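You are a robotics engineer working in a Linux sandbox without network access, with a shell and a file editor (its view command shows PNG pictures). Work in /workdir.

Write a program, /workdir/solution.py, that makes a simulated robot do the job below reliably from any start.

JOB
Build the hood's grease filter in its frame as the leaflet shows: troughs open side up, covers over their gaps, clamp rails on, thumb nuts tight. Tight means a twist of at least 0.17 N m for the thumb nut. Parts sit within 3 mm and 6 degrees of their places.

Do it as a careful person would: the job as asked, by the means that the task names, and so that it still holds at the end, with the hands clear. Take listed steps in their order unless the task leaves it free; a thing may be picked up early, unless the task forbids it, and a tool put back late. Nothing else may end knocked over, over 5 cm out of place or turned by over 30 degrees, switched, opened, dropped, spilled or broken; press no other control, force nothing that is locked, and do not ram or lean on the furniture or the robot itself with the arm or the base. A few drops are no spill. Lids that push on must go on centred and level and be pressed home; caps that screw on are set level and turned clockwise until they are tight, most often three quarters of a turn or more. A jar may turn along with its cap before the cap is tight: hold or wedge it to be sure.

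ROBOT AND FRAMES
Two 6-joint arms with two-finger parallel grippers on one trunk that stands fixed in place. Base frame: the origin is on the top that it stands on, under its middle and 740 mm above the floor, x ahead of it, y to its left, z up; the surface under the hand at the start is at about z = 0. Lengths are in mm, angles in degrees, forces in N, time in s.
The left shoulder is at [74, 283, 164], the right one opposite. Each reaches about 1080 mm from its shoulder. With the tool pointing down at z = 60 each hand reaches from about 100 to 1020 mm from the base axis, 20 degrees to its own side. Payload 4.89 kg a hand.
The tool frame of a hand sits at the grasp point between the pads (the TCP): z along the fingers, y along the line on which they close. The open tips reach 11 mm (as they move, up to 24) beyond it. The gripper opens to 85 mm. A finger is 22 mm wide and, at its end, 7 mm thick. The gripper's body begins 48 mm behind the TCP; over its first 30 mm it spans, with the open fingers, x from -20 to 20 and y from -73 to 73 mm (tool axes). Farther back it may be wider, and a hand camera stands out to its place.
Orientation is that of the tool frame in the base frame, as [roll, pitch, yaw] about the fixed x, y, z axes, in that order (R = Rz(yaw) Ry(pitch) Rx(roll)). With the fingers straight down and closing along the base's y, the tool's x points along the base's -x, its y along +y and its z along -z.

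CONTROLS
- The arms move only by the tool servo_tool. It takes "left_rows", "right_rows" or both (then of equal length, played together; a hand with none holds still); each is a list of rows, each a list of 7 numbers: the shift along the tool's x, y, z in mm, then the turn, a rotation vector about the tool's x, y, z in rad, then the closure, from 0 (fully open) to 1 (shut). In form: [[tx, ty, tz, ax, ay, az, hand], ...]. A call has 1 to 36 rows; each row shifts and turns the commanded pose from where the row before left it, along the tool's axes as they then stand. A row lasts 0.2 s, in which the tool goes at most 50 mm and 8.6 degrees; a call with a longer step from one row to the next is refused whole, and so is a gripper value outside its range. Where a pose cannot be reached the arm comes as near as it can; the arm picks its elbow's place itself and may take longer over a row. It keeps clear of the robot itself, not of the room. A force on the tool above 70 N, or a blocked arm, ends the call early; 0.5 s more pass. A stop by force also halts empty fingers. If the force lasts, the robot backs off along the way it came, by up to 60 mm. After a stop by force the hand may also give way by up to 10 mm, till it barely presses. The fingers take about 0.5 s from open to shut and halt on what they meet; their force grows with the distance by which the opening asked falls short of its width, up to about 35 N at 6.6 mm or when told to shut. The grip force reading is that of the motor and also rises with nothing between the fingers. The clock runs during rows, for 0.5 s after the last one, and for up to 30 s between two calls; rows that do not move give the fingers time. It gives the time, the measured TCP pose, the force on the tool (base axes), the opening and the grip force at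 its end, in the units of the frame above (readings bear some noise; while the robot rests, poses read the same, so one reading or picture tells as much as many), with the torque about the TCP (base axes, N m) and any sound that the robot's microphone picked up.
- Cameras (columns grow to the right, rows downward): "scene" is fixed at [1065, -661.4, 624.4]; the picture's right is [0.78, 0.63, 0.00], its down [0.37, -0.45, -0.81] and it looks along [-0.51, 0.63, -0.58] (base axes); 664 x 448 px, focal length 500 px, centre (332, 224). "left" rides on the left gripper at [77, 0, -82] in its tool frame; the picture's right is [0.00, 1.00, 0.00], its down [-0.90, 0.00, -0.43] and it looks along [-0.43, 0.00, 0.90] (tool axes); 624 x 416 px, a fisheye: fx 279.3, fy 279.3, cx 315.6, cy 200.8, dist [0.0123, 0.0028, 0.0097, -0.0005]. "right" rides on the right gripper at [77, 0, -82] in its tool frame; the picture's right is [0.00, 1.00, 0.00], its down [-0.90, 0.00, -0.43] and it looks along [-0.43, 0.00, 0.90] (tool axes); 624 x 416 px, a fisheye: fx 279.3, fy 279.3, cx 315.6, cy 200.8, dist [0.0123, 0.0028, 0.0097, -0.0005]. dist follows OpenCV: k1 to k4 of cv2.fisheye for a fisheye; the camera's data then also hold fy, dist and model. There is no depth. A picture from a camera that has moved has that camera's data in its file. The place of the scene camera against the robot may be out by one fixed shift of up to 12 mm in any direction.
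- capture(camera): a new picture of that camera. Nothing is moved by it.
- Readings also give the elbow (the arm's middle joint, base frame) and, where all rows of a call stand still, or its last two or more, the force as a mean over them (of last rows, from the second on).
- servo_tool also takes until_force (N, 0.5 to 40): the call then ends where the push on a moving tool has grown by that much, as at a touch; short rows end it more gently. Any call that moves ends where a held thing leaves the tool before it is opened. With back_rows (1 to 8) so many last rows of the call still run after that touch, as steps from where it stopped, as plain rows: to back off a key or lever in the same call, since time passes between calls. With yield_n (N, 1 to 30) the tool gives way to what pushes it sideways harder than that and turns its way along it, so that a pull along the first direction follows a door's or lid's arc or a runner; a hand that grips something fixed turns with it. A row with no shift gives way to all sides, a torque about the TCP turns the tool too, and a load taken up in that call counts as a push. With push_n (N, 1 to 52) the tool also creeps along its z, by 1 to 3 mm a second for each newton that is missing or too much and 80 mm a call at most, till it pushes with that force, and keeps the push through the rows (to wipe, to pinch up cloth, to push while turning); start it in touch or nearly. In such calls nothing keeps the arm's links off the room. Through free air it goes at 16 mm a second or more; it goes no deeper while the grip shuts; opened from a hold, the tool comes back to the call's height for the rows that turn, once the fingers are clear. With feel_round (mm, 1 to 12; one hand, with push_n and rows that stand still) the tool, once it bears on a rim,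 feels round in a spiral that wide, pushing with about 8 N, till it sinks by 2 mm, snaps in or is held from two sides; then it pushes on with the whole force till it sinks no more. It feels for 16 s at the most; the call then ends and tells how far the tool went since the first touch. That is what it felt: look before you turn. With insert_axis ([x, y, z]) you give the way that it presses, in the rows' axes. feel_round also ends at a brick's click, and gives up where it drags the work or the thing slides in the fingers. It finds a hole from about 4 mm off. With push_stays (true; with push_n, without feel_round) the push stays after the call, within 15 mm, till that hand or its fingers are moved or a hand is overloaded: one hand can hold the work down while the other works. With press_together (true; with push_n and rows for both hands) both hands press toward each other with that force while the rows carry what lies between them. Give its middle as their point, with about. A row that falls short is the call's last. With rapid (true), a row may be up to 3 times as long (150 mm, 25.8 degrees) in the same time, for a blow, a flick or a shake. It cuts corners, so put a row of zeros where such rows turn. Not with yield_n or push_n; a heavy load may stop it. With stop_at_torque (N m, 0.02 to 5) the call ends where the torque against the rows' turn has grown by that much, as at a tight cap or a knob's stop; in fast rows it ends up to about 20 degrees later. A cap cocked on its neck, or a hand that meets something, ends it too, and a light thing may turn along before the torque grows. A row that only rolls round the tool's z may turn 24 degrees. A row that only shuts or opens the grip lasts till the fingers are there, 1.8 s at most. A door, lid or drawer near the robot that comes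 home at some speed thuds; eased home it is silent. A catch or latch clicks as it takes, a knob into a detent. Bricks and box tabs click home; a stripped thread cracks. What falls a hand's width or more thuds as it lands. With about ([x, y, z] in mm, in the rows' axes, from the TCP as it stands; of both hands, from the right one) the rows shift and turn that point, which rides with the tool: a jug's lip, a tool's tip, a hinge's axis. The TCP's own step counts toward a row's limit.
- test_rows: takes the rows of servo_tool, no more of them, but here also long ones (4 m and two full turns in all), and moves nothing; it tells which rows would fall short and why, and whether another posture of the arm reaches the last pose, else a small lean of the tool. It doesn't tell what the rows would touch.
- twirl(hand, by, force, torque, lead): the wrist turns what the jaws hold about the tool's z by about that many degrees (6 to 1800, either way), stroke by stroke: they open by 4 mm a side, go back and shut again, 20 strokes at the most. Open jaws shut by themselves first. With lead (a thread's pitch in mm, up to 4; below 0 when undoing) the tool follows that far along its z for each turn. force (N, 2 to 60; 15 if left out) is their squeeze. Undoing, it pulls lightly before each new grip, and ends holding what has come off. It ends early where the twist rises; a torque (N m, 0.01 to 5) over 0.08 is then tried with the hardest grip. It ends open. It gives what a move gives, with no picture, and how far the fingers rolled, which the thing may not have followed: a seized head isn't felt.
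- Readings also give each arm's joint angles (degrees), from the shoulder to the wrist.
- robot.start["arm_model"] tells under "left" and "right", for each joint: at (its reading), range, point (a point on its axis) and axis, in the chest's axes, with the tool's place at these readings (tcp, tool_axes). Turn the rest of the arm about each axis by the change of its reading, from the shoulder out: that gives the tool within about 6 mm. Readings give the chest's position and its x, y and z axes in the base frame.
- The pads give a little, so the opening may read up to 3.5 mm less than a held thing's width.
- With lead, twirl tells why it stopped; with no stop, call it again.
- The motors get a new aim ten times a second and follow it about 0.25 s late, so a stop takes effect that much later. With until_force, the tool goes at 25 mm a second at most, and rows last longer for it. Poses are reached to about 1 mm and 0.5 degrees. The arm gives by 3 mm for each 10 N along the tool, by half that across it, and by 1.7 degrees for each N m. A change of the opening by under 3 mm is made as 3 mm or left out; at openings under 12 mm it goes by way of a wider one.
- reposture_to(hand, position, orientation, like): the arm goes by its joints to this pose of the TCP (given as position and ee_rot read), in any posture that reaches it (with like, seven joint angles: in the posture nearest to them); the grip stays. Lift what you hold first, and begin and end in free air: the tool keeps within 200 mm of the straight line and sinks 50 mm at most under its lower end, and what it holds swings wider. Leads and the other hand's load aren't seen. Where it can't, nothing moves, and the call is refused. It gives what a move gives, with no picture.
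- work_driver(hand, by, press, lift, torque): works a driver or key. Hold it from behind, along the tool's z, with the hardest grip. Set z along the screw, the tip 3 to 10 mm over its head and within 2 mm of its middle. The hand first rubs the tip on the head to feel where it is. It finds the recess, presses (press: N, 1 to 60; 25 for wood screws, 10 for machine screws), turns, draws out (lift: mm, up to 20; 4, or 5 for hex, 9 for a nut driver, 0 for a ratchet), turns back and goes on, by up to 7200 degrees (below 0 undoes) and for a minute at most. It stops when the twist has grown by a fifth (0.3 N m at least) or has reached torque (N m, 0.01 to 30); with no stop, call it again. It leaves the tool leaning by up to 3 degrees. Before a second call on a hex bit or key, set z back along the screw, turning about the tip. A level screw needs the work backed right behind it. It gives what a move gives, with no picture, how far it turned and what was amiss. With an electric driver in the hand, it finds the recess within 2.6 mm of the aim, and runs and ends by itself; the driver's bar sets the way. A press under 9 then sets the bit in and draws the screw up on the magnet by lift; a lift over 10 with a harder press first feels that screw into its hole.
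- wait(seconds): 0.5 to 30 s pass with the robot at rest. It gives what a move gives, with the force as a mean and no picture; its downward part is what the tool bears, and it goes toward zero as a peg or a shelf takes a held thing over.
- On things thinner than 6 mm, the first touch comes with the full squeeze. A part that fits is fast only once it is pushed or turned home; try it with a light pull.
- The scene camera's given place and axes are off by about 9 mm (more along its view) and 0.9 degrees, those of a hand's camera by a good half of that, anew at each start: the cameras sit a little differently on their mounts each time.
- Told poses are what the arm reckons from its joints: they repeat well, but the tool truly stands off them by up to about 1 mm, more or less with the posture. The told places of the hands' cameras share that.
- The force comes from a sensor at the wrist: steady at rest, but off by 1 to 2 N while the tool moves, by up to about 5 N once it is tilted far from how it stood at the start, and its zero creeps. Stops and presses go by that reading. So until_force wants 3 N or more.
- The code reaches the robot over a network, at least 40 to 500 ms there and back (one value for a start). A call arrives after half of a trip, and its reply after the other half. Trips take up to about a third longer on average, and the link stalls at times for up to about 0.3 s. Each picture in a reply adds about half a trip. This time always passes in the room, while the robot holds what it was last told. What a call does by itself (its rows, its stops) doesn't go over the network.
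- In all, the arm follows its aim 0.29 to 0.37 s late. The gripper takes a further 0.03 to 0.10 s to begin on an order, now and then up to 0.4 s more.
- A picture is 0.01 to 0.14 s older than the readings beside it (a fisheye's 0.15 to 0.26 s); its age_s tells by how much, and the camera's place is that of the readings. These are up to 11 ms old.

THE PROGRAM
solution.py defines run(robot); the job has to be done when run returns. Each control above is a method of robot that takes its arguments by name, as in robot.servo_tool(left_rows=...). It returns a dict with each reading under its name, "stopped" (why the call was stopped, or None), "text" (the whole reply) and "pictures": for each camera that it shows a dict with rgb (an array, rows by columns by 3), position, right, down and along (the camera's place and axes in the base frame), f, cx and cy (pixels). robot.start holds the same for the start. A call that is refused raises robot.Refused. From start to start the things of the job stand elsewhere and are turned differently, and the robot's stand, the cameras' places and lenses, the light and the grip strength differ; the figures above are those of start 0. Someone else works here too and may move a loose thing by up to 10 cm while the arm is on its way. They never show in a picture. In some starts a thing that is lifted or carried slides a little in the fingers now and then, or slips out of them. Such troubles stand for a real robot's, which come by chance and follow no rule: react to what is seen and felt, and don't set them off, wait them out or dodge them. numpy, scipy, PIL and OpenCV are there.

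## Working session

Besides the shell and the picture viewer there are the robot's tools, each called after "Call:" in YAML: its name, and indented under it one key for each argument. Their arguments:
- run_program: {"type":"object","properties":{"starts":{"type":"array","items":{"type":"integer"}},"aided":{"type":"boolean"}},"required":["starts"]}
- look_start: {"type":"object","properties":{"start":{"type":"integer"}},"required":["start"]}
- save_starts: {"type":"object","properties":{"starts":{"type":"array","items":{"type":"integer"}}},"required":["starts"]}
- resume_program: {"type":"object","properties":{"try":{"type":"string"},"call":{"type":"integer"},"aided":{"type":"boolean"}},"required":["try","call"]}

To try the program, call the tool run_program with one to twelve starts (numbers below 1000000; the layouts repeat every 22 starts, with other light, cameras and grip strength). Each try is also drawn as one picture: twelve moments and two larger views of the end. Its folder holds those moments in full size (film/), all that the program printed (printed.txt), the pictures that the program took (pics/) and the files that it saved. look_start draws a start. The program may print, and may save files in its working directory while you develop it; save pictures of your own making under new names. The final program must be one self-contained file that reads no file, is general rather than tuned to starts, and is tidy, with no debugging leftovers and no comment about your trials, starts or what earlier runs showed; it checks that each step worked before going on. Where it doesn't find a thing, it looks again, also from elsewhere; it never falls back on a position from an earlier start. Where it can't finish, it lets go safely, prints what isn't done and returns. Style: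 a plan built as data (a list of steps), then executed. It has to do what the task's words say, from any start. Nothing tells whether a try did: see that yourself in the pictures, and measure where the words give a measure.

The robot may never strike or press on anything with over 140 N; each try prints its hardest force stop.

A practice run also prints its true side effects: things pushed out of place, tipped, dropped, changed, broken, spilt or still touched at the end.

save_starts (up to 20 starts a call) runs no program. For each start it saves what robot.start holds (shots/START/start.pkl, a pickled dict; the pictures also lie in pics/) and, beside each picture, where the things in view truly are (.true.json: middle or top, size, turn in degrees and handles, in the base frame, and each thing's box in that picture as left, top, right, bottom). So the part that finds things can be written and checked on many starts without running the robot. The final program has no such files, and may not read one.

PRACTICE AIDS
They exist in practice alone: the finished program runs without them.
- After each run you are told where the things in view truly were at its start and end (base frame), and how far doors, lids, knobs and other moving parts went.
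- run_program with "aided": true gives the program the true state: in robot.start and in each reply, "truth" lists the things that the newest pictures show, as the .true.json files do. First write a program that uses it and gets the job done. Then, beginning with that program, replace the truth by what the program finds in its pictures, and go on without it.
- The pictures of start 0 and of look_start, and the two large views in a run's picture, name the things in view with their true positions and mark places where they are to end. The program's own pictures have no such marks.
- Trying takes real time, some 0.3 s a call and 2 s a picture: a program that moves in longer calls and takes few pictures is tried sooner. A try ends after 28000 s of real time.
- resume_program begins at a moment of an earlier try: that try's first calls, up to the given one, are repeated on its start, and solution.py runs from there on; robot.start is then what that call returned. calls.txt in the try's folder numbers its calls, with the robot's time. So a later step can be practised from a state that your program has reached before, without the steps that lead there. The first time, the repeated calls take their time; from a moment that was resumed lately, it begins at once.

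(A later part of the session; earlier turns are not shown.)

```bash
cd /workdir && sed -n 1,420p src/b_vision.py
```

```text
# ---------------------------------------------------------------- vision

def edge_directions(image, clear):
    """The edges of an image: the direction of each as a doubled angle from the columns, with a length up to 1."""
    dx, dy = (cv2.Sobel(image, -1, *order, scale=1 / 8) for order in ((0, 1), (1, 0)))
    xx, yy, xy = (cv2.blur(np.einsum("ijk,ijk->ij", a, b), (3, 3)) for a, b in ((dx, dx), (dy, dy), (dx, dy)))
    weight = clear / (xx + yy + 40)
    return ((yy - xx) * weight).astype(np.float32), (-2 * xy * weight).astype(np.float32)


class View:
    """A picture of a hand's fisheye camera. mount corrects the camera's told place."""

    def __init__(self, picture, mount, tool, width):
        self.image = cv2.GaussianBlur(np.asarray(picture["rgb"], np.float32), (0, 0), 0.6)
        self.focal = np.array([picture["f"], picture.get("fy", picture["f"])])
        self.centre = np.array([picture["cx"], picture["cy"]])
        self.lens = np.r_[np.asarray(picture["dist"])[::-1], 1.0]
        axes = np.array([picture["right"], picture["down"], picture["along"]], float).T
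        self.told = shift(*picture["position"])
        self.told[:3, :3] = Rotation.from_matrix(axes).as_matrix()
        self.pose = self.told @ mount
        self.clear = np.zeros(self.image.shape[:2], np.uint8)
        cv2.circle(self.clear, self.centre.astype(int).tolist(), 305, 1, -1)
        for corners in hand_boxes(width):
            self.blank(apply(tool, corners))

    @cached_property
    def directions(self):
        return edge_directions(self.image, self.clear)

    def blank(self, corners):
        """Leaves out the pixels that a convex solid covers."""
        hull = cv2.convexHull(self.project(halfway(corners)).clip(-2000, 2000).astype(np.int32))
        cv2.fillConvexPoly(self.clear, hull, 0)
        cv2.polylines(self.clear, [hull], True, 0, 5)
        vars(self).pop("directions", None)

    def pixels(self, local):
        """Where points given in the camera's own frame show."""
        off = np.hypot(local[..., 0], local[..., 1]) + 1e-9
        angle = np.arctan2(off, local[..., 2])
        return local[..., :2] * (angle * np.polyval(self.lens, angle ** 2) / off)[..., None] * self.focal + self.centre

    def project(self, points):
        return self.pixels(apply(inv(self.pose), points))

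    def sample(self, pixels):
        """The colours at these pixels, and whether each is in plain view."""
        grid = pixels.astype(np.float32).reshape(len(pixels), -1, 2)
        colours = cv2.remap(self.image, grid, None, cv2.INTER_LINEAR, borderMode=cv2.BORDER_REPLICATE)
        clear = cv2.remap(self.clear, grid, None, cv2.INTER_NEAREST)
        return colours.reshape(*pixels.shape[:-1], 3), clear.reshape(pixels.shape[:-1]) > 0

    def from_above(self, centre, z, half, scale):
        """The level square round centre at height z as a map: rows along x, columns along y."""
        steps = np.arange(-half, half, scale, dtype=np.float32)
        x, y = np.meshgrid(steps + centre[0], steps + centre[1], indexing="ij")
        return self.sample(self.project(np.dstack([x, y, np.full_like(x, z)])))

    def differs(self, points, earlier, moves):
        """The share of the points whose colour has changed since an earlier view, by whichever of these moves."""
        now, clear = self.sample(self.project(points))
        then, was_clear = earlier.sample(earlier.project(np.array([apply(move, points) for move in moves])))
        exposed = then * np.median(self.image[::8, ::8] / (earlier.image[::8, ::8] + 1))
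        off = np.maximum(np.minimum(then, exposed) - now, now - np.maximum(then, exposed)).max(2)
        return (clear & was_clear & (off > 22)).mean(1).min()

    def visible(self, shape, local, others):
        """The edge points and tangents in view of a shape at the pose local in the camera's frame."""
        eye = inv(local)[:3, 3]
        points, tangents = shape.edges(eye)
        keep = self.sample(self.pixels(apply(local, points)))[1]
        points, tangents = points[keep], tangents[keep]
        keep = ~shape.hides(points, eye)
        for other in others:
            inside = inv(other.pose) @ self.pose
            keep &= ~other.shape.hides(apply(inside @ local, points), inside[:3, 3])
        return points[keep], tangents[keep]

    def match(self, points, tangents, local, reach):
        """Looks across each edge point for a change of colour: its pixel, the normal, the offset, if found."""
        pixels = self.pixels(apply(local, points))
        along = self.pixels(apply(local, points + 0.5 * tangents)) - pixels
        along /= norm(along, axis=1, keepdims=True) + 1e-9
        normal = along[:, ::-1] * [-1, 1]
        steps = np.arange(-reach - 1, reach + 1.01, 0.5)
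        grid = (pixels[:, None, None] + normal[:, None, None] * steps[:, None, None]
                + along[:, None, None] * np.array([-1.2, 0, 1.2])[:, None])
        colours, clear = self.sample(grid)
        profile = colours.mean(2)
        slope = norm(profile[:, 2:] - profile[:, :-2], axis=2) * clear[:, 1:-1, 1]
        before, here, after = slope[:, :-2], slope[:, 1:-1], slope[:, 2:]
        steps = steps[2:-2]
        peaks = np.where((here >= before) & (here >= after) & (here > 7), np.sqrt(here), 0)
        rows, best = np.arange(len(points)), (peaks * np.exp(-(steps / reach) ** 2)).argmax(1)
        before, here, after = before[rows, best], here[rows, best], after[rows, best]
        offset = steps[best] + (0.25 * (before - after) / (before - 2 * here + after - 1e-6)).clip(-0.3, 0.3)
        return pixels + normal * offset[:, None], normal, offset, peaks[rows, best] > 0


@dataclass
class Fit:
    """How well a model agrees with the pictures: the share of its lengthwise and its other edges that show."""
    change: np.ndarray
    lengthwise: float = 0.0
    crosswise: float = 0.0
    share: float = 0.0
    pose: np.ndarray = None

    def holds(self, least=0.45):
        return self.share > least and min(self.lengthwise, self.crosswise) > 0.6 * least


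def register(shape, views, locals_of, spread, reaches, others=()):
    """Finds the parameters for which the shape's edges fall on those in the views.

    locals_of gives the shape's pose in each camera's frame for some parameters; spread is how far
    each parameter is expected to be from zero, and reaches how far to look in each round, in pixels.
    """
    spread = np.asarray(spread, float)
    change = np.zeros(len(spread))
    for index, reach in enumerate(reaches):
        if index in (0, 2):
            edges = [view.visible(shape, local, others) for view, local in zip(views, locals_of(change))]
        used = [i for i, (points, _) in enumerate(edges) if len(points) > 8]
        if not used:
            return Fit(change)
        now = locals_of(change)
        matches = {i: views[i].match(*edges[i], now[i], reach) for i in used}
        found = np.concatenate([matches[i][3] for i in used])

        def misses(parameters):
            then = locals_of(parameters)
            return np.concatenate([((views[i].pixels(apply(then[i], edges[i][0])) - matches[i][0]) * matches[i][1]).sum(1)
                                   for i in used])

        miss = misses(change)
        slopes = np.array([misses(change + step) - miss for step in np.eye(len(change)) * 0.01]).T / 0.01
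        # The points of one edge err together, so each view counts as only so many measurements.
        weight = found * min(1.0, 80 * len(used) / len(found))
        step = np.zeros(len(change))
        for scale in (reach, reach / 2, reach / 3, reach / 4):
            weighted = slopes.T * weight / (1 + ((miss + slopes @ step) / scale) ** 2)
            step = np.linalg.solve(weighted @ slopes + np.diag(spread ** -2), -weighted @ miss - change / spread ** 2)
        change = change + step
    hit = found & (abs(miss + slopes @ step) < 0.8)
    lengthwise = abs(np.concatenate([edges[i][1][:, 0] for i in used])) > 0.9
    return Fit(change, hit[lengthwise].sum() / max(lengthwise.sum(), 4),
               hit[~lengthwise].sum() / max((~lengthwise).sum(), 8), hit.mean())


def refine(shape, pose, views, spread, reaches=(6, 4, 3, 2, 1.5), others=()):
    """Fits a shape near a pose; spread is given along and about the shape's own axes."""
    pivot = shift(*shape.middle)
    before = [inv(view.pose) @ pose @ pivot for view in views]

    def locals_of(change):
        moved = nudge(change) @ np.diag([1, 1 + change[6] / 100, 1, 1]) @ shift(*-shape.middle)
        return [local @ moved for local in before]

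    fit = register(shape, views, locals_of, [*spread, shape.blur], reaches, others)
    fit.pose = pose @ pivot @ nudge(fit.change) @ inv(pivot)
    return fit


def likeliest(shape, poses, views, count=1, others=()):
    """Those of some similar poses at which most of the shape's edges show."""
    poses, score = np.array(poses), 0.0
    for view in views:
        local = inv(view.pose) @ poses
        points, tangents = view.visible(shape, local[len(poses) // 2], others)
        every = max(1, len(points) // 150)
        points, tangents = points[::every], tangents[::every]
        if len(points):
            pixels, ahead = (view.pixels(p @ local[:, :3, :3].transpose(0, 2, 1) + local[:, None, :3, 3])
                             for p in (points, points + tangents))
            doubled = 2 * np.arctan2(ahead[..., 0] - pixels[..., 0], ahead[..., 1] - pixels[..., 1])
            cos, sin = (cv2.remap(part, pixels.astype(np.float32), None, cv2.INTER_LINEAR) for part in view.directions)
            score = score + (cos * np.cos(doubled) + sin * np.sin(doubled)).sum(1)
    return poses[np.argsort(-score + np.zeros(len(poses)))[:count]]


def around(pose, xs=(0,), ys=(0,), zs=(0,), yaws=(0,)):
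    """The pose shifted and turned along and about its own axes."""
    return [pose @ shift(x, y, z) @ turned for turned in (turn(z=yaw) for yaw in yaws) for z in zs for x in xs for y in ys]


def span(half, step):
    return np.arange(-half, half + step / 2, step)


def sweep(view, shape, centre, half, z, count, scale=2.0):
    """The level poses within half of centre at which the shape's outline best fits the view."""
    margin = int(max(np.hypot(*end) for *ends, _ in shape.outline for end in ends) / scale) + 2
    size = int(2 * half / scale)
    maps = {level: edge_directions(*view.from_above(centre, z + level, (size / 2 + margin) * scale, scale))
            for level in {side[2] for side in shape.outline}}
    sides = [(line((*a, 0), (*b, 0), np.clip(np.hypot(*np.subtract(b, a)) / 12, 8, None)), level)
             for a, b, level in shape.outline]
    best, best_yaw = np.zeros((size, size), np.float32), np.zeros((size, size), np.float32)
    for yaw in np.arange(0, 180, 2.0):
        turned, scores = turn(z=yaw), []
        for (points, tangents), level in sides:
            doubled = np.radians(2 * (yaw + heading(tangents[0])))
            response = cv2.addWeighted(maps[level][0], np.cos(doubled), maps[level][1], np.sin(doubled), 0)
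            cells = (apply(turned, points)[:, :2] / scale).round().astype(int) + margin
            scores.append(sum(response[i:i + size, j:j + size] for i, j in cells) / len(cells))
        score = (sum(scores) / len(scores) + np.minimum.reduce(scores)) / 2
        best_yaw[score > best] = yaw
        np.maximum(best, score, out=best)
    poses = []
    for _ in range(count):
        i, j = np.unravel_index(best.argmax(), best.shape)
        if best[i, j] < 0.25:
            break
        poses.append(shift(centre[0] + (i - size / 2) * scale, centre[1] + (j - size / 2) * scale, z)
                     @ turn(z=best_yaw[i, j]))
        cv2.circle(best, (int(j), int(i)), round(12 / scale), 0, -1)
    return poses


def best_fit(fits):
    return max(fits, key=lambda fit: fit.lengthwise + fit.crosswise, default=Fit(np.zeros(0)))


def fullest(fits):
    return max(fits, key=lambda fit: fit.share)


def on_bench(pose):
    return shift(z=-pose[2, 3]) @ levelled(pose)


def find_frame(shape, view, centre, half, others=()):
    def fit(poses):
        return best_fit(refine(shape, pose, [view], [10, 10, 8, 1, 1, 3], others=others) for pose in poses)

    best = fit(sweep(view, shape, centre, half, 0, 5))
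    if best.pose is None:
        return None
    # The seats repeat every 60 mm, so a fit may be one seat off.
    best = fit(around(best.pose, ys=(-60, 0, 60)))
    return on_bench(best.pose) if best.holds(0.5) else None


def calibrate(views, shape, frame):
    """Fits the camera's mount and the frame's place on the table to views from several sides."""
    def poses(change):
        return nudge(change[:6]), frame @ shift(*change[6:8]) @ turn(z=change[8])

    def locals_of(change):
        mount, pose = poses(change)
        return [inv(view.told @ mount) @ pose for view in views]

    corners, seen = shape.corners[:32], []
    for view in views:
        near = likeliest(shape, around(frame, span(30, 3), span(30, 3), span(18, 6)), [view], 4)
        best = best_fit(refine(shape, pose, [view], [8, 8, 8, 1, 1, 1.5]) for pose in near)
        if not best.holds(0.5):
            return None
        seen.append(apply(inv(view.pose) @ best.pose, corners))
    spread = np.array([7, 7, 9, 0.7, 0.7, 0.7, 20, 20, 3])
    start = least_squares(lambda change: np.r_[np.ravel([apply(local, corners) for local in locals_of(change)])
                                               - np.ravel(seen), change / spread], np.zeros(9)).x
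    fit = register(shape, views, lambda change: locals_of(start + change), spread / 2, (3, 2, 1.5, 1.5))
    return poses(start + fit.change) if fit.holds(0.55) else None


def find_leaflet(view):
    """The leaflet leans back behind the frame, with its face away from the robot."""
    poses = around(shift(280, 20) @ turn(z=90), span(170, 6), span(50, 5), yaws=span(12, 2))
    best = fullest(refine(LEAFLET, pose, [view], [5, 5, 0.5, 0.5, 0.5, 2], (6, 4, 3, 2))
                   for pose in likeliest(LEAFLET, poses, [view], 6))
    return on_bench(best.pose) if best.holds(0.6) else None


def colours_agree(shape, pose, view):
    """Whether a bar at this pose would be steel and black where the picture is."""
    colours, clear = view.sample(view.project(apply(pose, shape.steel)))
    red, green, blue = np.log(colours[clear] + 8).T
    steel = (red - green > -0.13) & (red - blue < 0.27)
    if not clear.any() or steel.mean() < 0.8:
        return False
    handle, plate = np.median(view.sample(view.project(apply(pose, HANDLE)))[0].max(1)), np.median(colours.max(1))
    return handle < 0.7 * plate if shape is RAIL else handle > min(95, 0.6 * plate)


def tipped(pose, rolls=(-13, 13), pitches=(0,)):
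    return [pose @ turn(roll, pitch) for roll in rolls for pitch in pitches]


def find_bars(shape, view, centre, half, z):
    """The troughs, covers or rails that may lie at about the height z."""
    things = []
    for pose in sweep(view, shape, centre, half, z, 16):
        starts = [start for start in [pose] + tipped(pose) + tipped(pose, (0,), (-14, 14))
                  if colours_agree(shape, start, view)]
        fits = [refine(shape, pose, [view], [10, 5, 3, 1, 1, 3])] if starts and starts[0] is pose else []
        if not best_fit(fits).holds(0.65):
            fits += [refine(shape, start, [view], [10, 5, 6, 3, 4, 3]) for start in starts if start is not pose]
        fit = best_fit(fits)
        if fit.holds(0.4) and colours_agree(shape, fit.pose, view):
            things.append(Thing(shape, fit.pose, (fit.lengthwise + fit.crosswise) / 2))
    return things


def fit_bar(shape, pose, views, others=()):
    """Fits a trough, cover or rail from close by; it is taken as level unless a tilt fits clearly better.

    With more than one view it is also sought higher, lower and resting on something with one end.
    """
    def fit(starts, spread):
        def best(poses):
            return best_fit(refine(shape, near, views, spread, others=others) for near in poses)

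        first = best(near for start in starts for near in [start, *likeliest(
            shape, around(start, span(12, 3), span(6, 1.5), span(4, 4), span(3, 1.5)), views, 2, others)])
        # The long edges do not tell where it lies along itself.
        return best_fit([first, best(around(first.pose, (-12, -6, 6, 12)))])

    flats, slants = [levelled(pose)], [pose] + tipped(levelled(pose))
    if len(views) > 1:
        flats = around(flats[0], zs=span(12, 12))
        slants += [start for flat in flats for start in tipped(flat, span(16, 16), span(18, 9))]
    level, tilted = fit(flats, [5, 5, 4, 0.02, 0.02, 3]), fit(slants, [6, 5, 6, 4, 4, 3])
    return tilted if tilt(tilted.pose) > 2.5 and tilted.share > level.share + 0.08 else level


def fit_seated_bar(shape, seat, views, others=()):
    return fullest(refine(shape, pose, views, [1, 1, 1.5, 0.5, 0.3, 0.5], (3, 2, 1.5), others)
                   for pose in around(seat, ys=span(1, 1), zs=(0, 2)))


def green(colours):
    return colours[..., 1] > 1.12 * colours[..., 0] + 4


def free_board(view, centre, half=260, scale=4.0):
    """The middle of the widest bare stretch of green board, if there is room to turn a nut over."""
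    image, clear = view.from_above(centre, BOARD, half, scale)
    room = cv2.distanceTransform(np.pad(green(image) & clear, 1).astype(np.uint8), cv2.DIST_L2, 5)[1:-1, 1:-1] * scale
    spot = np.array(np.unravel_index(room.argmax(), room.shape)) * scale - half + centre[:2]
    return np.r_[spot, BOARD] if room.max() > 50 else None


def find_nuts(view, centre, half, z=12.0, scale=1.5):
    """What may be nuts at about the height z: spots of their size that are yellower than their surroundings."""
    image, clear = view.from_above(centre, z, half, scale)
    red, green, blue = np.log(image + 12).transpose(2, 0, 1)
    yellow = (green - blue + 0.5 * np.clip(green - 5.3, 0, None)) * (red - green < 0.5) * clear
    inner = cv2.GaussianBlur(yellow, (0, 0), 4 / scale)
    plain = cv2.morphologyEx(inner, cv2.MORPH_OPEN, cv2.getStructuringElement(cv2.MORPH_ELLIPSE, (27, 27)))
    score = cv2.GaussianBlur(inner - np.maximum(plain, np.percentile(inner[clear], 60) if clear.any() else 0),
                             (0, 0), 4 / scale)
    peaks = np.argwhere((score == cv2.dilate(score, np.ones((15, 15)))) & (score > 0.16))
    return [Thing(NUT, shift(*np.asarray(centre[:2]) + peak * scale - half, z - NUT.middle[2]),
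                  min(1.0, 3 * score[tuple(peak)])) for peak in peaks]


def meeting(views, points):
    """Where the sight lines from the views through the points come closest, and how far off they stay."""
    eyes = [view.pose[:3, 3] for view in views]
    across = [np.eye(3) - np.outer(point - eye, point - eye) / norm(point - eye) ** 2 for point, eye in zip(points, eyes)]
    place = np.linalg.solve(sum(across), sum(a @ eye for a, eye in zip(across, eyes)))
    return place, max(norm(a @ (place - eye)) for a, eye in zip(across, eyes))


def nut_at(wheel, lean=0.0, towards=0.0):
    """The pose of a nut from the middle of its wheel and the way its axis leans."""
    return shift(*wheel) @ turn(z=towards) @ turn(y=lean) @ shift(z=-WHEEL)


def hole_shows(pose, view):
    """How much darker than the face round it the nut's hole is, on the face turned to the camera."""
    eye = apply(inv(pose), view.pose[:3, 3])
    z, radius = (15, 8) if eye[2] > WHEEL else (0, 5.5)
    if abs(eye[2] - z) < 0.3 * norm(eye):
        return 0.3
    hole, face = (np.median(view.sample(view.project(apply(pose, ring(0, 0, r, z, 8)[0])))[0].sum(1)) for r in (1.2, radius))
    return min(0.5, 1 - hole / face)


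def fit_nut(views, wheel, others=()):
    """The pose of a nut that lies any way up near the given place."""
    def merit(fit):
        sunk = max(0, -apply(fit.pose, NUT.corners)[:, 2].min() - 1.5)
        return fit.share + 0.6 * np.mean([hole_shows(fit.pose, view) for view in views]) - 0.08 * sunk

    ways = [(0, 0), (180, 0)] + [(lean, towards) for lean, step in ((20, 90), (52, 30), (90, 20), (125, 60))
                                 for towards in range(0, 360, step)]
    offsets = np.array(around(np.eye(4), span(3, 1.5), span(3, 1.5), span(6, 2)))
    fits = [refine(NUT, likeliest(NUT, offsets @ nut_at(wheel, *way), views, 1, others)[0], views,
                   [2, 2, 2, 8, 8, 0.01], (3, 2), others) for way in ways]
    best = max((refine(NUT, fit.pose, views, [2, 2, 2, 8, 8, 0.01], (3, 2, 1.5), others)
                for fit in sorted(fits, key=merit)[-6:]), key=merit)
    return best if best.share > 0.4 and merit(best) > 0.6 else None


def fit_screwed_nut(views, seat):
    """The pose of a nut that stands on the stud of this seat, at any height on its thread."""
    near = likeliest(NUT, around(seat, span(2, 1), span(2, 1), np.arange(0, 10)), views, 3)
    best = fullest(refine(NUT, pose, views, [1, 1, 3, 0.02, 0.02, 0.01], (3, 2, 1.5)) for pose in near)
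    return best if best.share > 0.35 else None
```

```bash
cd /workdir && cat src/c_arm.py && cat src/dev_tail.txt && cat x_drop.py mk.sh
```

```text
# ---------------------------------------------------------------- the arms

OUT_OF_REACH = -1000.0


class Trouble(Exception):
    """Something did not go as planned; the step is begun afresh. place is where a part was lost."""

    def __init__(self, text, place=None):
        super().__init__(text)
        self.place = place


@dataclass
class Load:
    """What a hand holds: its pose in the tool frame, and the tool's pose when it was taken."""
    shape: Shape
    pose: np.ndarray
    taken_at: np.ndarray
    width: float


class Arm:
    def __init__(self, robot, side, readings):
        self.robot, self.side, self.readings = robot, side, readings
        self.sign = 1 if side == "left" else -1
        # The shoulder turns inwards only so far: another bench stands close behind the left one.
        self.inward = 39.3 if side == "left" else 56.0
        self.closure = 0.0
        self.mount = None
        self.load = None
        self.leaflet = None
        model, chest = robot.start["arm_model"][side], np.array(robot.start["chest position"], float)
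        self.moving = [low < high for low, high in model["range"]]
        self.limits, self.zero, pivots, axes = (np.array(model[key], float)[self.moving]
                                                for key in ("range", "at", "point", "axis"))
        self.pivots, self.axes = pivots + chest, axes / norm(axes, axis=1, keepdims=True)
        self.tool = shift(*(model["tcp"] + chest))
        self.tool[:3, :3] = Rotation.from_matrix(np.array(model["tool_axes"]).T).as_matrix()

    # readings

    def reading(self, name):
        return np.array(self.readings[f"{self.side}_{name}"], float)

    @property
    def pose(self):
        roll, pitch, yaw = self.reading("ee_rot")
        return shift(*self.reading("position")) @ turn(z=yaw) @ turn(y=pitch) @ turn(x=roll)

    @property
    def angles(self):
        return self.reading("joint angles")[self.moving]

    @property
    def rolled(self):
        """How far the wrist stands clockwise of the middle of its range."""
        return -self.sign * self.angles[-1]

    @property
    def width(self):
        return float(self.reading("width"))

    @property
    def twist(self):
        return self.reading("wrist_torque")[2]

    @property
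    def held(self):
        return Thing(self.load.shape, self.pose @ self.load.pose)

    def look(self):
        picture = self.robot.capture(camera=self.side)["pictures"][self.side]
        return View(picture, np.eye(4) if self.mount is None else self.mount, self.pose, self.width)

    # where the links would be

    def links(self, angles):
        """The joints' pivots and axes, and the tool's pose, at these angles."""
        pose, pivots, axes = np.eye(4), [], []
        for pivot, axis, angle in zip(self.pivots, self.axes, angles - self.zero):
            pivots.append(apply(pose, pivot))
            axes.append(pose[:3, :3] @ axis)
            pose = pose @ shift(*pivot) @ turn(*axis * angle) @ shift(*-pivot)
        return np.array(pivots), np.array(axes), pose @ self.tool

    def angles_for(self, tool, angles=None):
        """The joint angles for a tool pose in the present posture, or None if it is out of reach."""
        angles = (self.angles if angles is None else angles).copy()
        for _ in range(40):
            pivots, axes, now = self.links(angles)
            error = np.r_[tool[:3, 3] - now[:3, 3], 300 * np.radians(rotation_vector(tool @ inv(now)))]
            if norm(error) < 1:
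                angles[-1] = wrapped(angles[-1])
                within = (angles > self.limits[:, 0] + 3).all() and (angles < self.limits[:, 1] - 3).all()
                return angles if within and angles[0] < self.inward else None
            rates = np.vstack([np.cross(axes, now[:3, 3] - pivots).T, 300 * axes.T])
            step = np.degrees(rates.T @ np.linalg.solve(rates @ rates.T + 100 * np.eye(6), error))
            angles += step * min(1, 25 / abs(step[:-1]).max(initial=1), 60 / (abs(step[-1]) + 1))
        return None

    def rolled_back(self, tool, angle):
        """This pose, rolled so that the wrist stands that far anticlockwise of the middle of its range."""
        for roll in (0, 90):
            angles = self.angles_for(tool @ turn(z=roll))
            if angles is not None:
                return tool @ turn(z=roll + self.sign * angles[-1] - angle)
        raise Trouble(f"the {self.side} arm cannot reach {tool[:3, 3].round()}")

    def balls(self, angles):
        """Balls that fill the arm from the shoulder to the gripper's body and camera: middles and radii."""
        (base, shoulder, elbow, wrist1, wrist2, wrist3), _, tool = self.links(angles)
        inward = (shoulder - base) / norm(shoulder - base)
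        rods = [(shoulder - 100 * inward, shoulder + 20 * inward, 60), (shoulder, elbow + 131 * inward, 50),
                (elbow, wrist1, 38), (wrist1, wrist2, 44), (wrist2, wrist3, 44), (wrist3, apply(tool, [0, 0, -110]), 42),
                (*apply(tool, [[0, -50, -60], [0, 50, -60]]), 23), (*apply(tool, [[77, 0, -82], [40, 0, -130]]), 22)]
        return (np.vstack([np.linspace(a, b, 20) for a, b, _ in rods]), np.repeat([rod[2] for rod in rods], 20))

    def leaflet_room(self, angles):
        if self.leaflet is None:
            return np.inf
        middles, radii = self.balls(angles)
        local = apply(inv(self.leaflet @ turn(x=60)), middles)
        return (norm(local - local.clip([-210, 0, 0], [210, 306, 0]), axis=1) - radii).min()

    def ease(self, tool):
        """How well the arm can stand at this pose: its room to the leaflet and the bench, less its joints' strain."""
        angles = self.angles_for(tool)
        if angles is None or angles[0] > self.inward - 1 or self.sign * tool[1, 3] < -280:
            return OUT_OF_REACH
        middles, radii = self.balls(angles)
        bench = (middles[:, 2] - radii).min() - BOARD
        return (min(self.leaflet_room(angles), 25) + 3 * min(bench - 20, 0) - max(abs(angles[-1]) - 160, 0)
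                - 3 * max(angles[0] - self.inward + 5, 0) - 2 * max(abs(angles[2]) - 146, 0)
                - 0.02 * abs(angles[-1] - self.angles[-1]))

    def reaches(self, tools):
        return any(self.ease(tool) > OUT_OF_REACH for tool in tools)

    # moving

    def servo(self, rows, **options):
        """Plays the rows; returns why they were stopped, or None."""
        for first in range(0, len(rows), 36):
            batch = [[float(value) for value in row] for row in rows[first:first + 36]]
            self.readings.update(self.robot.servo_tool(**{f"{self.side}_rows": batch}, **options))
            if self.load and self.width < self.load.width - 4:
                name, self.load = self.load.shape.name, None
                raise Trouble(f"the {name} has left the {self.side} hand", self.reading("position"))
            if self.readings["stopped"]:
                return self.readings["stopped"]
        return None

    def still(self):
        return [0, 0, 0, 0, 0, 0, self.closure]

    def rows_through(self, goals, stride):
        """Straight ways from pose to pose that keep the wrist in its range, slow where the leaflet is near."""
        rows, start, angles = [], self.pose, self.angles
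        for goal in goals:
            reached = self.angles_for(goal, angles)
            if reached is None:
                raise Trouble(f"the {self.side} arm cannot reach {goal[:3, 3].round()}")
            (yaw, swing), (goal_yaw, goal_swing) = yaw_and_swing(start), yaw_and_swing(goal)
            rough = self.sign * ((reached - angles)[-1] - (reached - angles)[0])
            spin = rough + wrapped(goal_yaw - yaw - rough)

            def between(share):
                return tool_at(start[:3, 3] + share * (goal - start)[:3, 3], yaw + share * spin,
                               swing + share * (goal_swing - swing))

            count = int(max(gap(start, goal) / stride, (abs(spin) + norm(goal_swing - swing)) / 8.3)) + 1
            last = start
            for index in range(count):
                found = self.angles_for(between((index + 1) / count), angles)
                angles = angles if found is None else found
                parts = int(gap(start, goal) / count / 16) + 1 if self.leaflet_room(angles) < 5 else 1
                for part in range(parts):
                    pose = between((index + (part + 1) / parts) / count)
                    step, last = inv(last) @ pose, pose
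                    rows.append([*step[:3, 3], *np.radians(rotation_vector(step)), self.closure])
            start, angles = goal, reached
        return rows

    def move(self, *goals, opening=None, stride=45.0):
        """Goes through free air by way of these poses, and comes to rest at the last."""
        if opening is not None:
            self.closure = 1 - opening / 85.2
        stopped = self.servo(self.rows_through(goals, stride) + [self.still()] * (2 if stride > 25 else 1))
        if not stopped and gap(self.pose, goals[-1]) > 5:
            stopped = self.servo(self.rows_through(goals[-1:], stride) + [self.still()])
        if stopped or gap(self.pose, goals[-1]) > 5:
            raise Trouble(f"the {self.side} arm fell short of {goals[-1][:3, 3].round()}: {stopped}")

    def rise(self, by):
        """Goes gently straight up, as far as the arm gets."""
        count = int(by / 17) + 1
        if self.servo([[*self.pose[2, :3] * by / count, 0, 0, 0, self.closure]] * count + [self.still()]):
            raise Trouble(f"the {self.side} arm was stopped on its way up")

    def travel(self, goal, height=115.0, opening=None):
        """Goes up to the height, across, and down to the goal."""
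        def raised(pose):
            return shift(z=max(0, height - pose[2, 3])) @ pose

        if opening is not None and self.pose[2, 3] < height - 10:
            self.rise(height - self.pose[2, 3])
        up = [raised(self.pose)] if self.pose[2, 3] < height - 3 else []
        down = [raised(goal)] if goal[2, 3] < height - 3 else []
        self.move(*up, *down, goal, opening=opening)

    def align(self, goal, within=0.5):
        for _ in range(3):
            if gap(self.pose, goal) < within and norm(rotation_vector(inv(self.pose) @ goal)) < 0.3:
                return
            self.move(goal, stride=20)

    def feel_towards(self, goal, force=5.0):
        """Goes slowly to the goal or to a touch on the way; returns how far short it is."""
        self.servo(self.rows_through([goal], 3.5), until_force=force)
        return gap(self.pose, goal)

    def set_opening(self, opening):
        self.closure = 1 - opening / 85.2
        self.servo([self.still()])

    def let_go(self, opening):
        self.load = None
        self.set_opening(opening)

    def roll(self, angle, rate, lead=0.0, **options):
        """Rolls the tool about its own z; returns the angle that it turned, and whether it was stopped."""
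        count = int(abs(angle) / rate) + 1
        before = self.rolled
        stopped = self.servo([[0, 0, lead * angle / 360 / count, 0, 0, np.radians(angle / count), self.closure]] * count,
                             **options)
        return self.rolled - before, bool(stopped)


# ---- development only
import os, pickle, time, json
_LOG = open("log.txt", "w")
_STATE = {"n": 0, "pic": 0, "clock": 0}
def _fmt(x):
    if isinstance(x, Fit): return "fit[%.2f %.2f %.2f]" % (x.lengthwise, x.crosswise, x.share)
    if isinstance(x, Thing): return "%s%s%.2f" % (x.shape.name[:5], _fmt(x.pose), x.sure)
    if isinstance(x, np.ndarray) and x.shape == (4, 4):
        return "(%.1f %.1f %.1f y%.1f r%.1f p%.1f)" % (*x[:3, 3], *Rotation.from_matrix(x[:3, :3]).as_euler("ZYX", degrees=True)[[0, 2, 1]])
    if isinstance(x, np.ndarray): return str(np.round(x, 2).tolist())
    if isinstance(x, float): return "%.2f" % x
    return str(x)
def note(*a):
    print("c%d p%d t%.0f" % (_STATE["n"], _STATE["pic"], _STATE["clock"]), *map(_fmt, a), file=_LOG, flush=True)
    if a[0] == "DONE":
        print("  real %.0f" % (time.time() - _T0), file=_LOG, flush=True)
        j = _STATE["job"]
        pickle.dump(dict(step=a[1], mounts={k: v.mount for k, v in j.arms.items()}, closure={k: v.closure for k, v in j.arms.items()}, frame=j.frame.pose, leaflet=j.leaflet and j.leaflet.pose,
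                         built=[(t.shape.name, t.pose) for t in j.built], loose=[(t.shape.name, t.pose, t.sure) for t in j.loose]), open("state_%d.pkl" % _STATE["n"], "wb"))
RESUME = None
CAP, REAL_CAP, _T0 = 1250, 10500, time.time()
class _Cap(BaseException): pass
def _guard(action):
    def act(job, subject):
        try: action(job, subject)
        except (Trouble, job.robot.Refused): raise
        except Exception as e:
            import traceback; note("CRASH", traceback.format_exc()); raise Trouble("crash")
    return act
def _restore(j):
    global PLAN
    st = pickle.load(open(RESUME, "rb")); K = {k.shape.name: k for k in j.free}
    _STATE["n"] = int(RESUME.split("_")[-1][:-4])
    j.frame = Thing(FRAME, st["frame"])
    if st["leaflet"] is not None: j.leaflet = Thing(LEAFLET, st["leaflet"])
    for k, a in j.arms.items(): a.mount, a.closure, a.leaflet = st["mounts"][k], st["closure"][k], st["leaflet"]
    for n, p in st["built"]: j.build_in(K[n], j.seat_under(K[n], j.frame.pose @ p, 10), p)
    j.loose = [Thing(K[n].shape, p, s) for n, p, s in st["loose"]]
    PLAN = PLAN[[s.name for s in PLAN].index(st["step"]) + 1:]
def curve(arm):
    pass
class _Robot:
    def __init__(s, r):
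        s.r, s.start, s.Refused = r, dict(r.start), r.Refused
        if RESUME and "arm_model" not in s.start: s.start["arm_model"] = pickle.load(open(os.path.dirname(RESUME) + "/model.pkl", "rb"))
        pickle.dump(s.start["arm_model"], open("model.pkl", "wb"))
    def __getattr__(s, name):
        def call(**k):
            out = getattr(s.r, name)(**k)
            _STATE["n"] += 1; _STATE["clock"] = out.get("clock", _STATE["clock"])
            if _STATE["clock"] > CAP or time.time() - _T0 > REAL_CAP: raise _Cap()
            if out.get("stopped") and "torque grew" not in out["stopped"] and "push" not in out["stopped"][:90]: note("  stop:", out["stopped"][:200])
            for l in out.get("text", "").split("\n"):
                if "sound" in l or "hear" in l or "thud" in l or "crack" in l: note("  text:", l[:200])
            if name == "capture":
                _STATE["pic"] += 1
                _STATE["last"] = out
            return out
        return call
_look = Arm.look
def _devlook(self):
    v = _look(self)
    out = _STATE["last"]; p = dict(out["pictures"][self.side]); rgb = p.pop("rgb")
    job = _STATE["job"]
    pickle.dump(dict(pic=p, png=cv2.imencode(".png", np.asarray(rgb))[1], side=self.side, mount=self.mount, tool=self.pose, width=self.width, truth=out.get("truth"),
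                     load=self.load and (self.load.shape.name, self.load.pose), frame=job.frame and job.frame.pose,
                     built=[(t.shape.name, t.pose) for t in job.built], loose=[(t.shape.name, t.pose) for t in job.loose]), open("v%03d.pkl" % _STATE["pic"], "wb"))
    return v
Arm.look = _devlook
_init = Job.__init__
def _devinit(self, robot):
    _init(self, robot); _STATE["job"] = self
    if RESUME: _restore(self)
Job.__init__ = _devinit
_run = run
def run(robot):
    cv2.setNumThreads(1)
    t = time.time()
    PLAN[:] = [Step(s.name, _guard(s.action), s.subject) for s in PLAN]
    try: _run(_Robot(robot))
    except _Cap: note("CAP")
    finally: note("END real %.0f cpu %.0f" % (time.time() - t, time.process_time()))

_RNG, _DROPS = {}, {}
_set_in0, _servo0 = Job.set_in, Arm.servo
_ARMED = [None]
def _set_in(self, arm, kind, seat, rest):
    if not _RNG:
        g = _RNG["g"] = np.random.default_rng(int(self.frame.pose[0, 3] * 100) + SEED)
        for n in [g.integers(0, 4), g.integers(4, 7), g.integers(4, 7), g.integers(7, 9), 9, 10]:
            _DROPS[int(n)] = g.uniform(0.3, 1.0)
        note("DROPS", _DROPS)
    _ARMED[0] = _DROPS.pop(len(self.built), None)
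    _set_in0(self, arm, kind, seat, rest)
def _servo(self, rows, **options):
    if _ARMED[0] is None or not self.load:
        return _servo0(self, rows, **options)
    f, _ARMED[0] = _ARMED[0], None
    n = min(len(rows) - 1, int(round(2 + f * (len(rows) - 4))))
    name, wide, self.load = self.load.shape.name, 1 - (self.load.width + 9) / 85.2, None
    _servo0(self, rows[:n - 1] + [r[:6] + [wide] for r in rows[n - 1:n + 1]])
    _servo0(self, [self.still()])
    note("INJECT", name, f, self.pose, inv(_STATE["job"].frame.pose) @ self.pose)
    raise Trouble(f"the {name} has left the {self.side} hand", self.reading("position"))
Job.set_in, Arm.servo = _set_in, _servo
def _tighten(self, arm, seat, turned):
    arm.set_opening(NUTS.release); arm.rise(30)
    self.build_in(NUTS, seat, seat @ shift(z=6)); raise _Skip()
class _Skip(BaseException): pass
def _screw(job, kind):
    try: Job.screw_on(job, kind)
    except _Skip: pass
Job.tighten = _tighten
PLAN[-4:] = [Step("thumb nut 1", _screw, NUTS), Step("thumb nut 2", _screw, NUTS)]
SEED = 1
CAP, REAL_CAP = 1100, 7500
#!/bin/bash
# mk.sh [extra.py ...] : development build
cd /workdir; cat src/[a-z]_*.py src/dev_tail.txt "$@" > solution.py; python3 -m py_compile solution.py && wc -l solution.py
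```

```bash
cd /workdir && sed -n 1,340p src/d_job.py
```

```text
# ---------------------------------------------------------------- the job

@dataclass(frozen=True, eq=False)
class Kind:
    """How one kind of part is handled; the heights are those of its underside."""
    shape: Shape
    side: str  # the arm on whose side it is laid out
    seats: list  # its places in the frame
    grip: np.ndarray  # the tool's pose on it
    openings: tuple  # of the fingers on their way down to it, widest first
    squeeze: float  # the opening asked to hold it
    width: float  # the opening read when it is held
    release: float  # the opening that frees it in the frame
    carry: float  # its height on the way
    aside: tuple  # how far from its seat it is held for a free look at both
    hover: float  # its height for the last look
    play: tuple  # how far it may have slid in the fingers, along and about its axes
    proud: float  # how far above its seat it may be felt to stop when it lies in it
    peer: float = 0.0  # how far the tool leans to see both of its ends in the frame


def grip_at(along, height):
    return shift(along, 0, height) @ turn(x=180)


TROUGHS = Kind(TROUGH, "right", [shift(0, y, 3) for y in (-90, -30, 30, 90)], grip_at(10, 25.5), (52, 46), squeeze=31,
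               width=39.9, release=47, carry=65, aside=(60, 0), hover=36, play=(4, .8, 1.5, 1.5, 3, .4), proud=4, peer=25)
COVERS = Kind(COVER, "left", [shift(0, y, 14) for y in (-60, 0, 60)], grip_at(24, 27), (52, 46), squeeze=31,
              width=39.9, release=47, carry=65, aside=(60, 0), hover=36, play=(4, .8, .05, .02, 3, .4), proud=5)
RAILS = Kind(RAIL, "left", [shift(x, 0, 32) @ turn(z=90) for x in (121, -121)], grip_at(8, 44.5), (30,), squeeze=0,
             width=12, release=20, carry=82, aside=(0, 40), hover=52, play=(4, 1, 2, 1, 3, 1), proud=4)
NUTS = Kind(NUT, "right", [shift(x, y, 35) for x, y in STUDS], grip_at(0, 26.5), (36, 32), squeeze=15,
            width=24, release=33, carry=82, aside=(-35, 0), hover=70, play=(2, .3, 1, .02, 5, .02), proud=2.5)

APPROACH = 19.0  # the way from the last look at a part down to the grip
ON_STUD = 41.5  # the height of a nut that has dropped onto the start of its thread
THREAD = 6 * 360  # how far it turns from there down to the rail
STROKE = 150.0  # how far the wrist rolls to either side when it turns a nut
TIGHT = 0.26  # N m
RETRIES = [(0, 0), (0, 0), (1, 0), (-1, 0), (0, 1), (0, -1), (0, 0)]  # shifts for a part that is caught
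FLAT = (4, 4, 0.5, 0.02, 0.02, 1.5)  # the spread of a fit that only slides and turns on the bench
NEAR = 130.0  # how far from the hand a lost part may come to lie


def lookouts(arm):
    """Poses for a look over the frame and its front, and over the middle, far and near parts of the arm's side."""
    y = 300 * arm.sign
    return {"frame": tool_at((470, 40, 345)), "front": tool_at((600, 0, 280)) @ turn(y=-10),
            "side": tool_at((510, y, 300)), "far": tool_at((560, y, 300)) @ turn(y=-15),
            "near": tool_at((450, y, 300)) @ turn(y=15), "outer": tool_at((480, 1.6 * y, 300))}


def rests(pose, heights):
    return tilt(pose) < 2.5 and any(abs(z - pose[2, 3]) < 4 for z in heights)


def resting(pose, heights):
    """A pose that is all but level and at one of these heights is taken to be just that."""
    return shift(z=min(heights, key=lambda z: abs(z - pose[2, 3]))) @ on_bench(pose) if rests(pose, heights) else pose


class Job:
    def __init__(self, robot):
        self.robot = robot
        readings = dict(robot.start)
        self.arms = {side: Arm(robot, side, readings) for side in ("right", "left")}
        self.frame = None  # with all that has been built into it
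        self.free = {kind: list(kind.seats) for kind in (TROUGHS, COVERS, RAILS, NUTS)}
        self.built = []  # the parts in their seats, in the frame's own axes
        self.loose = []  # the parts that have been seen lying about
        self.failures = []  # the places where a part has been tried in vain
        self.target = None  # where the part in work was first seen
        self.handled = None  # that part as it was last touched
        self.stray = None  # where a failed attempt has left a part
        self.before = None  # a view of the frame, and its pose, from before the work on this part
        self.leaflet = None

    # the arms' turns

    def park(self, arm):
        pose = tool_at((280, 280 * arm.sign, 600))
        if gap(arm.pose, pose) > 10:
            arm.travel(pose)

    def use(self, side):
        for arm in self.arms.values():
            if arm.side != side:
                self.park(arm)
        return self.arms[side]

    def handiest(self, tools, side):
        """Uses the arm of the given side, unless only the other reaches one of these poses."""
        return self.use(max(self.arms, key=lambda each: (self.arms[each].reaches(tools), each == side)))

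    def look_from(self, arm, pose):
        arm.travel(pose, opening=85)
        return arm.look()

    # the frame

    def search_frame(self, arm, first):
        shape, places = self.frame.shape if self.frame else FRAME, lookouts(arm)
        for name in dict.fromkeys((first, "frame", "front", "side")):
            view = self.look_from(arm, places[name])
            pose = find_frame(shape, view, (480, 40), 200)
            if pose is not None:
                if self.frame and pose[:3, 0] @ self.frame.pose[:3, 0] < 0:
                    pose = pose @ turn(z=180)
                self.frame = Thing(shape, pose)
                return view
        raise Trouble("the frame is not to be seen")

    def survey(self, side):
        """Finds the frame, and learns from it how the hand's camera truly sits."""
        arm = self.use(side)
        views = [self.search_frame(arm, "side")]
        x, y = np.maximum(self.frame.pose[:2, 3], (450, 10))
        for place, yaw in (((x, y - 17 * arm.sign, 220), 90), ((x - 40, y, 300), 180)):
            views.append(self.look_from(arm, tool_at(place, -arm.sign * yaw)))
        found = calibrate(views, self.frame.shape, self.frame.pose)
        if found is None:
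            raise Trouble("the views of the frame do not agree")
        arm.mount, self.frame.pose = found
        note("survey", self.frame.pose, arm.mount)

    def locate_leaflet(self, side):
        """Finds the leaflet, which stands in the upper arms' way."""
        arm = self.use(side)
        for y, z in ((150, 520), (130, 600), (220, 560)):
            pose = find_leaflet(self.look_from(arm, tool_at((350, y * arm.sign, z), -170 * arm.sign) @ turn(y=-10)))
            note("leaflet", pose)
            if pose is not None:
                self.leaflet = Thing(LEAFLET, pose)
                for each in self.arms.values():
                    each.leaflet = pose
                return

    def refit_frame(self, views, others=()):
        shape = self.frame.shape
        near = likeliest(shape, around(self.frame.pose, span(8, 2), span(8, 2), yaws=span(2, 1)), views, 2, others)
        fit = best_fit(refine(shape, pose, views, FLAT, (4, 3, 2, 1.5), others) for pose in near)
        note("frame", fit, inv(self.frame.pose) @ fit.pose)
        if not fit.holds(0.4):
            raise Trouble("the frame is not where it was")
        self.frame.pose = fit.pose

    def seat_under(self, kind, pose, within):
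        """The free seat, if any, whose middle is this near to the pose, seen from above."""
        local = inv(self.frame.pose) @ pose
        return next((seat for seat in self.free[kind] if norm((local - seat)[:2, 3]) < within), None)

    def build_in(self, kind, seat, pose):
        self.free[kind] = [other for other in self.free[kind] if other is not seat]
        self.built.append(Thing(kind.shape, pose))
        self.frame = Thing(self.frame.shape.holding(kind.shape, pose), self.frame.pose)
        self.before = None

    # finding the loose parts

    def newness(self, bar, view):
        """How much of a bar looks other than in the view from the same place before the work on it."""
        if self.before is None or gap(view.pose, self.before[0].pose) > 10:
            return 0.0
        earlier, frame = self.before
        points = apply(bar.pose, HANDLE if bar.shape is RAIL else patch(90, span(15, 5), 18))
        return view.differs(points, earlier, [np.eye(4)] + around(frame @ inv(self.frame.pose), span(4, 1), span(4, 1)))

    def mistaken(self, thing, view):
        """Whether what looks like a loose part is rather the leaflet, the frame or something built into it."""
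        if self.leaflet and self.leaflet.hides(thing, view):
            return True
        if thing.shape is NUT or not overlap(thing, self.frame):
            return not 100 < thing.middle[0] < 740
        return self.newness(thing, view) < 0.35

    def scan(self, kind, view):
        """Notes the loose parts that this view shows."""
        centre = np.r_[np.clip(view.pose[0, 3] + 60, 420, 520), view.pose[1, 3]]
        if kind is NUTS:
            for part in self.built:
                if part.shape is NUT:
                    view.blank(apply(self.frame.pose, part.middle + 1.6 * (part.corners - part.middle)))
            found = find_nuts(view, centre, 360)
        else:
            found = [bar for shape in ([COVER, RAIL] if kind is COVERS else [kind.shape])
                     for z in ((BOARD,) if self.stray is None else (BOARD, 30))
                     for bar in find_bars(shape, view, centre, 240, z)]
            for bar in found:
                bar.sure += 0.5 * self.newness(bar, view)
        kept = []
        for thing in sorted(found, key=lambda thing: -thing.sure):
            if not self.mistaken(thing, view) and not any(
                    overlap(thing, other) and abs(thing.pose[:3, 0] @ other.pose[:3, 0]) > 0.95 for other in kept):
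                kept.append(thing)
        self.loose = kept + [thing for thing in self.loose if not any(overlap(thing, new) for new in kept)]
        note("scan", *kept)

    def near_stray(self, thing):
        return self.stray is not None and norm((thing.middle - self.stray)[:2]) < NEAR

    def promise(self, thing):
        return (thing.sure + 0.25 * self.near_stray(thing)
                - 0.25 * sum(norm((thing.middle - place)[:2]) < 25 for place in self.failures))

    def seek(self, kind):
        """The next part of this kind: what lies on the frame or on other parts goes first."""
        def known(least):
            return [thing for thing in self.loose if thing.shape is kind.shape and self.promise(thing) > least]

        other = "left" if kind.side == "right" else "right"
        tour = ([(kind.side, name) for name in ("front", "far", "near", "outer", "frame")]
                + [(other, "far"), (other, "near")] if kind is NUTS
                else [(kind.side, name) for name in ("side", "far", "near", "outer", "frame")])
        for side, name in tour:
            if known(0.7):
                break
            arm = self.use(side)
            self.scan(kind, self.look_from(arm, lookouts(arm)[name]))
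        candidates = known(0.7) or known(-np.inf)
        if not candidates:
            raise Trouble(f"no {kind.shape.name} is to be seen")
        thing = max(candidates, key=lambda thing: overlap(thing, self.frame) + (
            0.001 * thing.middle[1] if kind is NUTS else self.promise(thing) + 0.1 * (thing.middle[2] > 30)))
        self.loose.remove(thing)
        self.target = thing.middle
        return thing

    def touch(self, thing):
        """Notes where the part in work is; it is no stray any more."""
        self.handled = Thing(thing.shape, thing.pose)
        if self.near_stray(thing):
            self.stray = None

    def look_again(self, kind):
        """Looks for a part that has gone astray, and for the frame."""
        if self.stray is not None:
            above = tool_at((max(self.stray[0], 430), self.stray[1], 260))
            self.scan(kind, self.look_from(self.handiest([above], kind.side), above))
        self.scan(kind, self.search_frame(self.use(kind.side), "frame"))

    # taking a part and setting it down

    def room(self, tool, opening):
        """How far the hand at this pose is from the frame, the leaflet and the loose parts."""
        points = apply(tool, np.vstack([halfway(corners) for corners in hand_boxes(opening) + [CAMERA]]))
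        return min(thing.distance(points).min() for thing in self.loose + [self.frame, self.leaflet] if thing)

    def take(self, arm, kind, thing, grip, opening):
        """Grips the part with the tool at the pose grip on it, and lifts it."""
        back = shift(z=-APPROACH)
        arm.travel(thing.pose @ grip @ back, opening=opening)
        view = arm.look()
        fit = refine(kind.shape, thing.pose, [view], (2, 2, 0.05, 0.02, 0.02, 0.02 if kind is NUTS else 1),
                     (6, 4, 3, 2), self.loose + [self.frame])
        note("pre", fit, inv(thing.pose) @ fit.pose)
        if fit.holds(0.3) and gap(fit.pose, thing.pose) < 5:
            thing.pose = fit.pose
        elif not self.frame.hides(thing, view):
            raise Trouble(f"the {kind.shape.name} is not where it was")
        self.touch(thing)
        arm.align(thing.pose @ grip @ back)
        short = arm.feel_towards(thing.pose @ grip)
        if short > 8:
            raise Trouble(f"the fingers met something on their way down to the {kind.shape.name}")
        if short > 1.5:
            arm.move(arm.pose @ shift(z=-1))
        arm.set_opening(kind.squeeze)
        note("grip", short, arm.width)
        if abs(arm.width - kind.width) > 2.5:
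            arm.let_go(opening)
            raise Trouble(f"the {kind.shape.name} is not well in the fingers")
        slid = (inv(thing.pose @ grip) @ arm.pose)[:3, 3] * [1, 0, 1]
        arm.load = Load(kind.shape, inv(grip @ shift(*slid)), arm.pose, arm.width)
        arm.rise(25)

    def set_down(self, arm, tool, opening):
        """Lowers what the hand holds at this pose till it is borne, and lets go."""
        arm.travel(shift(z=20) @ tool, height=125)
        arm.feel_towards(shift(z=-10) @ tool, force=4)
        arm.move(shift(z=0.7) @ arm.pose)
        arm.let_go(opening)
        arm.rise(40)

    def refit_load(self, arm, kind, view):
        """Sees how the part lies in the fingers."""
        def fit(starts, count):
            return best_fit(refine(kind.shape, pose, [view], kind.play)
                            for pose in [held] + list(likeliest(kind.shape, starts, [view], count)))

        held = arm.held.pose
        best = fit(around(held, span(2, 1), span(3, 0.75)), 1) if kind.shape is not NUT else fit([held], 0)
        if not best.holds(0.5):
            wide = fit([held @ shift(x, y, z) @ turn(y=pitch) for pitch in span(15, 1.5)
                        for x in span(16, 2) for y in span(1.5, 1.5) for z in span(6, 3)], 3)
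            best = wide if wide.share > best.share + 0.08 or not best.holds(0.35) else best
        note("held", best, inv(held) @ best.pose)
        if not best.holds(0.35):
            raise Trouble(f"the {kind.shape.name} has turned in the fingers")
        arm.load.pose = inv(arm.pose) @ best.pose

    def set_in(self, arm, kind, seat, rest):
        """Brings the held part over its seat and lowers it till it is borne at the height rest."""
        def tool(height, x=0.0, y=0.0):
            return self.frame.pose @ seat @ shift(x, y, height - seat[2, 3]) @ inv(arm.load.pose)

        def look(at_load):
            view = arm.look()
            if at_load:
                self.refit_load(arm, kind, view)
            view.blank(arm.held.corners)
            return view

        # Down in the frame the ends of a trough or cover are lost among the frame's own edges.
        sunk = rest < 32
        for trial, retry in enumerate(RETRIES):
            if sunk or not trial:
                site = tool(kind.carry, kind.aside[0] + 10 * (trial % 3), np.copysign(kind.aside[1], inv(seat)[1, 3]))
                arm.travel(site, height=site[2, 3] + 2 * tilt(arm.held.pose))
                views = [look(at_load=True)]
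                self.refit_frame(views)
            arm.move(tool(max(kind.hover, 56)), tool(kind.hover), stride=20)
            views = [look(at_load=False)] if sunk else [views[0], look(at_load=True)]
            self.refit_frame(views)
            if kind is NUTS:
                self.refit_stud(seat, views)
            arm.align(tool(kind.hover, *retry))
            if kind.hover > 53:
                arm.move(tool(52, *retry), stride=20)
            arm.feel_towards(tool(rest - 3, *retry))
            above = (inv(self.frame.pose) @ arm.held.pose)[2, 3] - rest
            note("set", above, arm.reading("wrist_force"), arm.reading("wrist_torque"))
            if above < kind.proud:
                self.frame.pose = shift(*(self.frame.pose @ seat)[:3, :2] @ retry) @ self.frame.pose
                self.handled = arm.held
                return
            arm.rise(12)
        raise Trouble(f"the {kind.shape.name} does not go into its seat")
```

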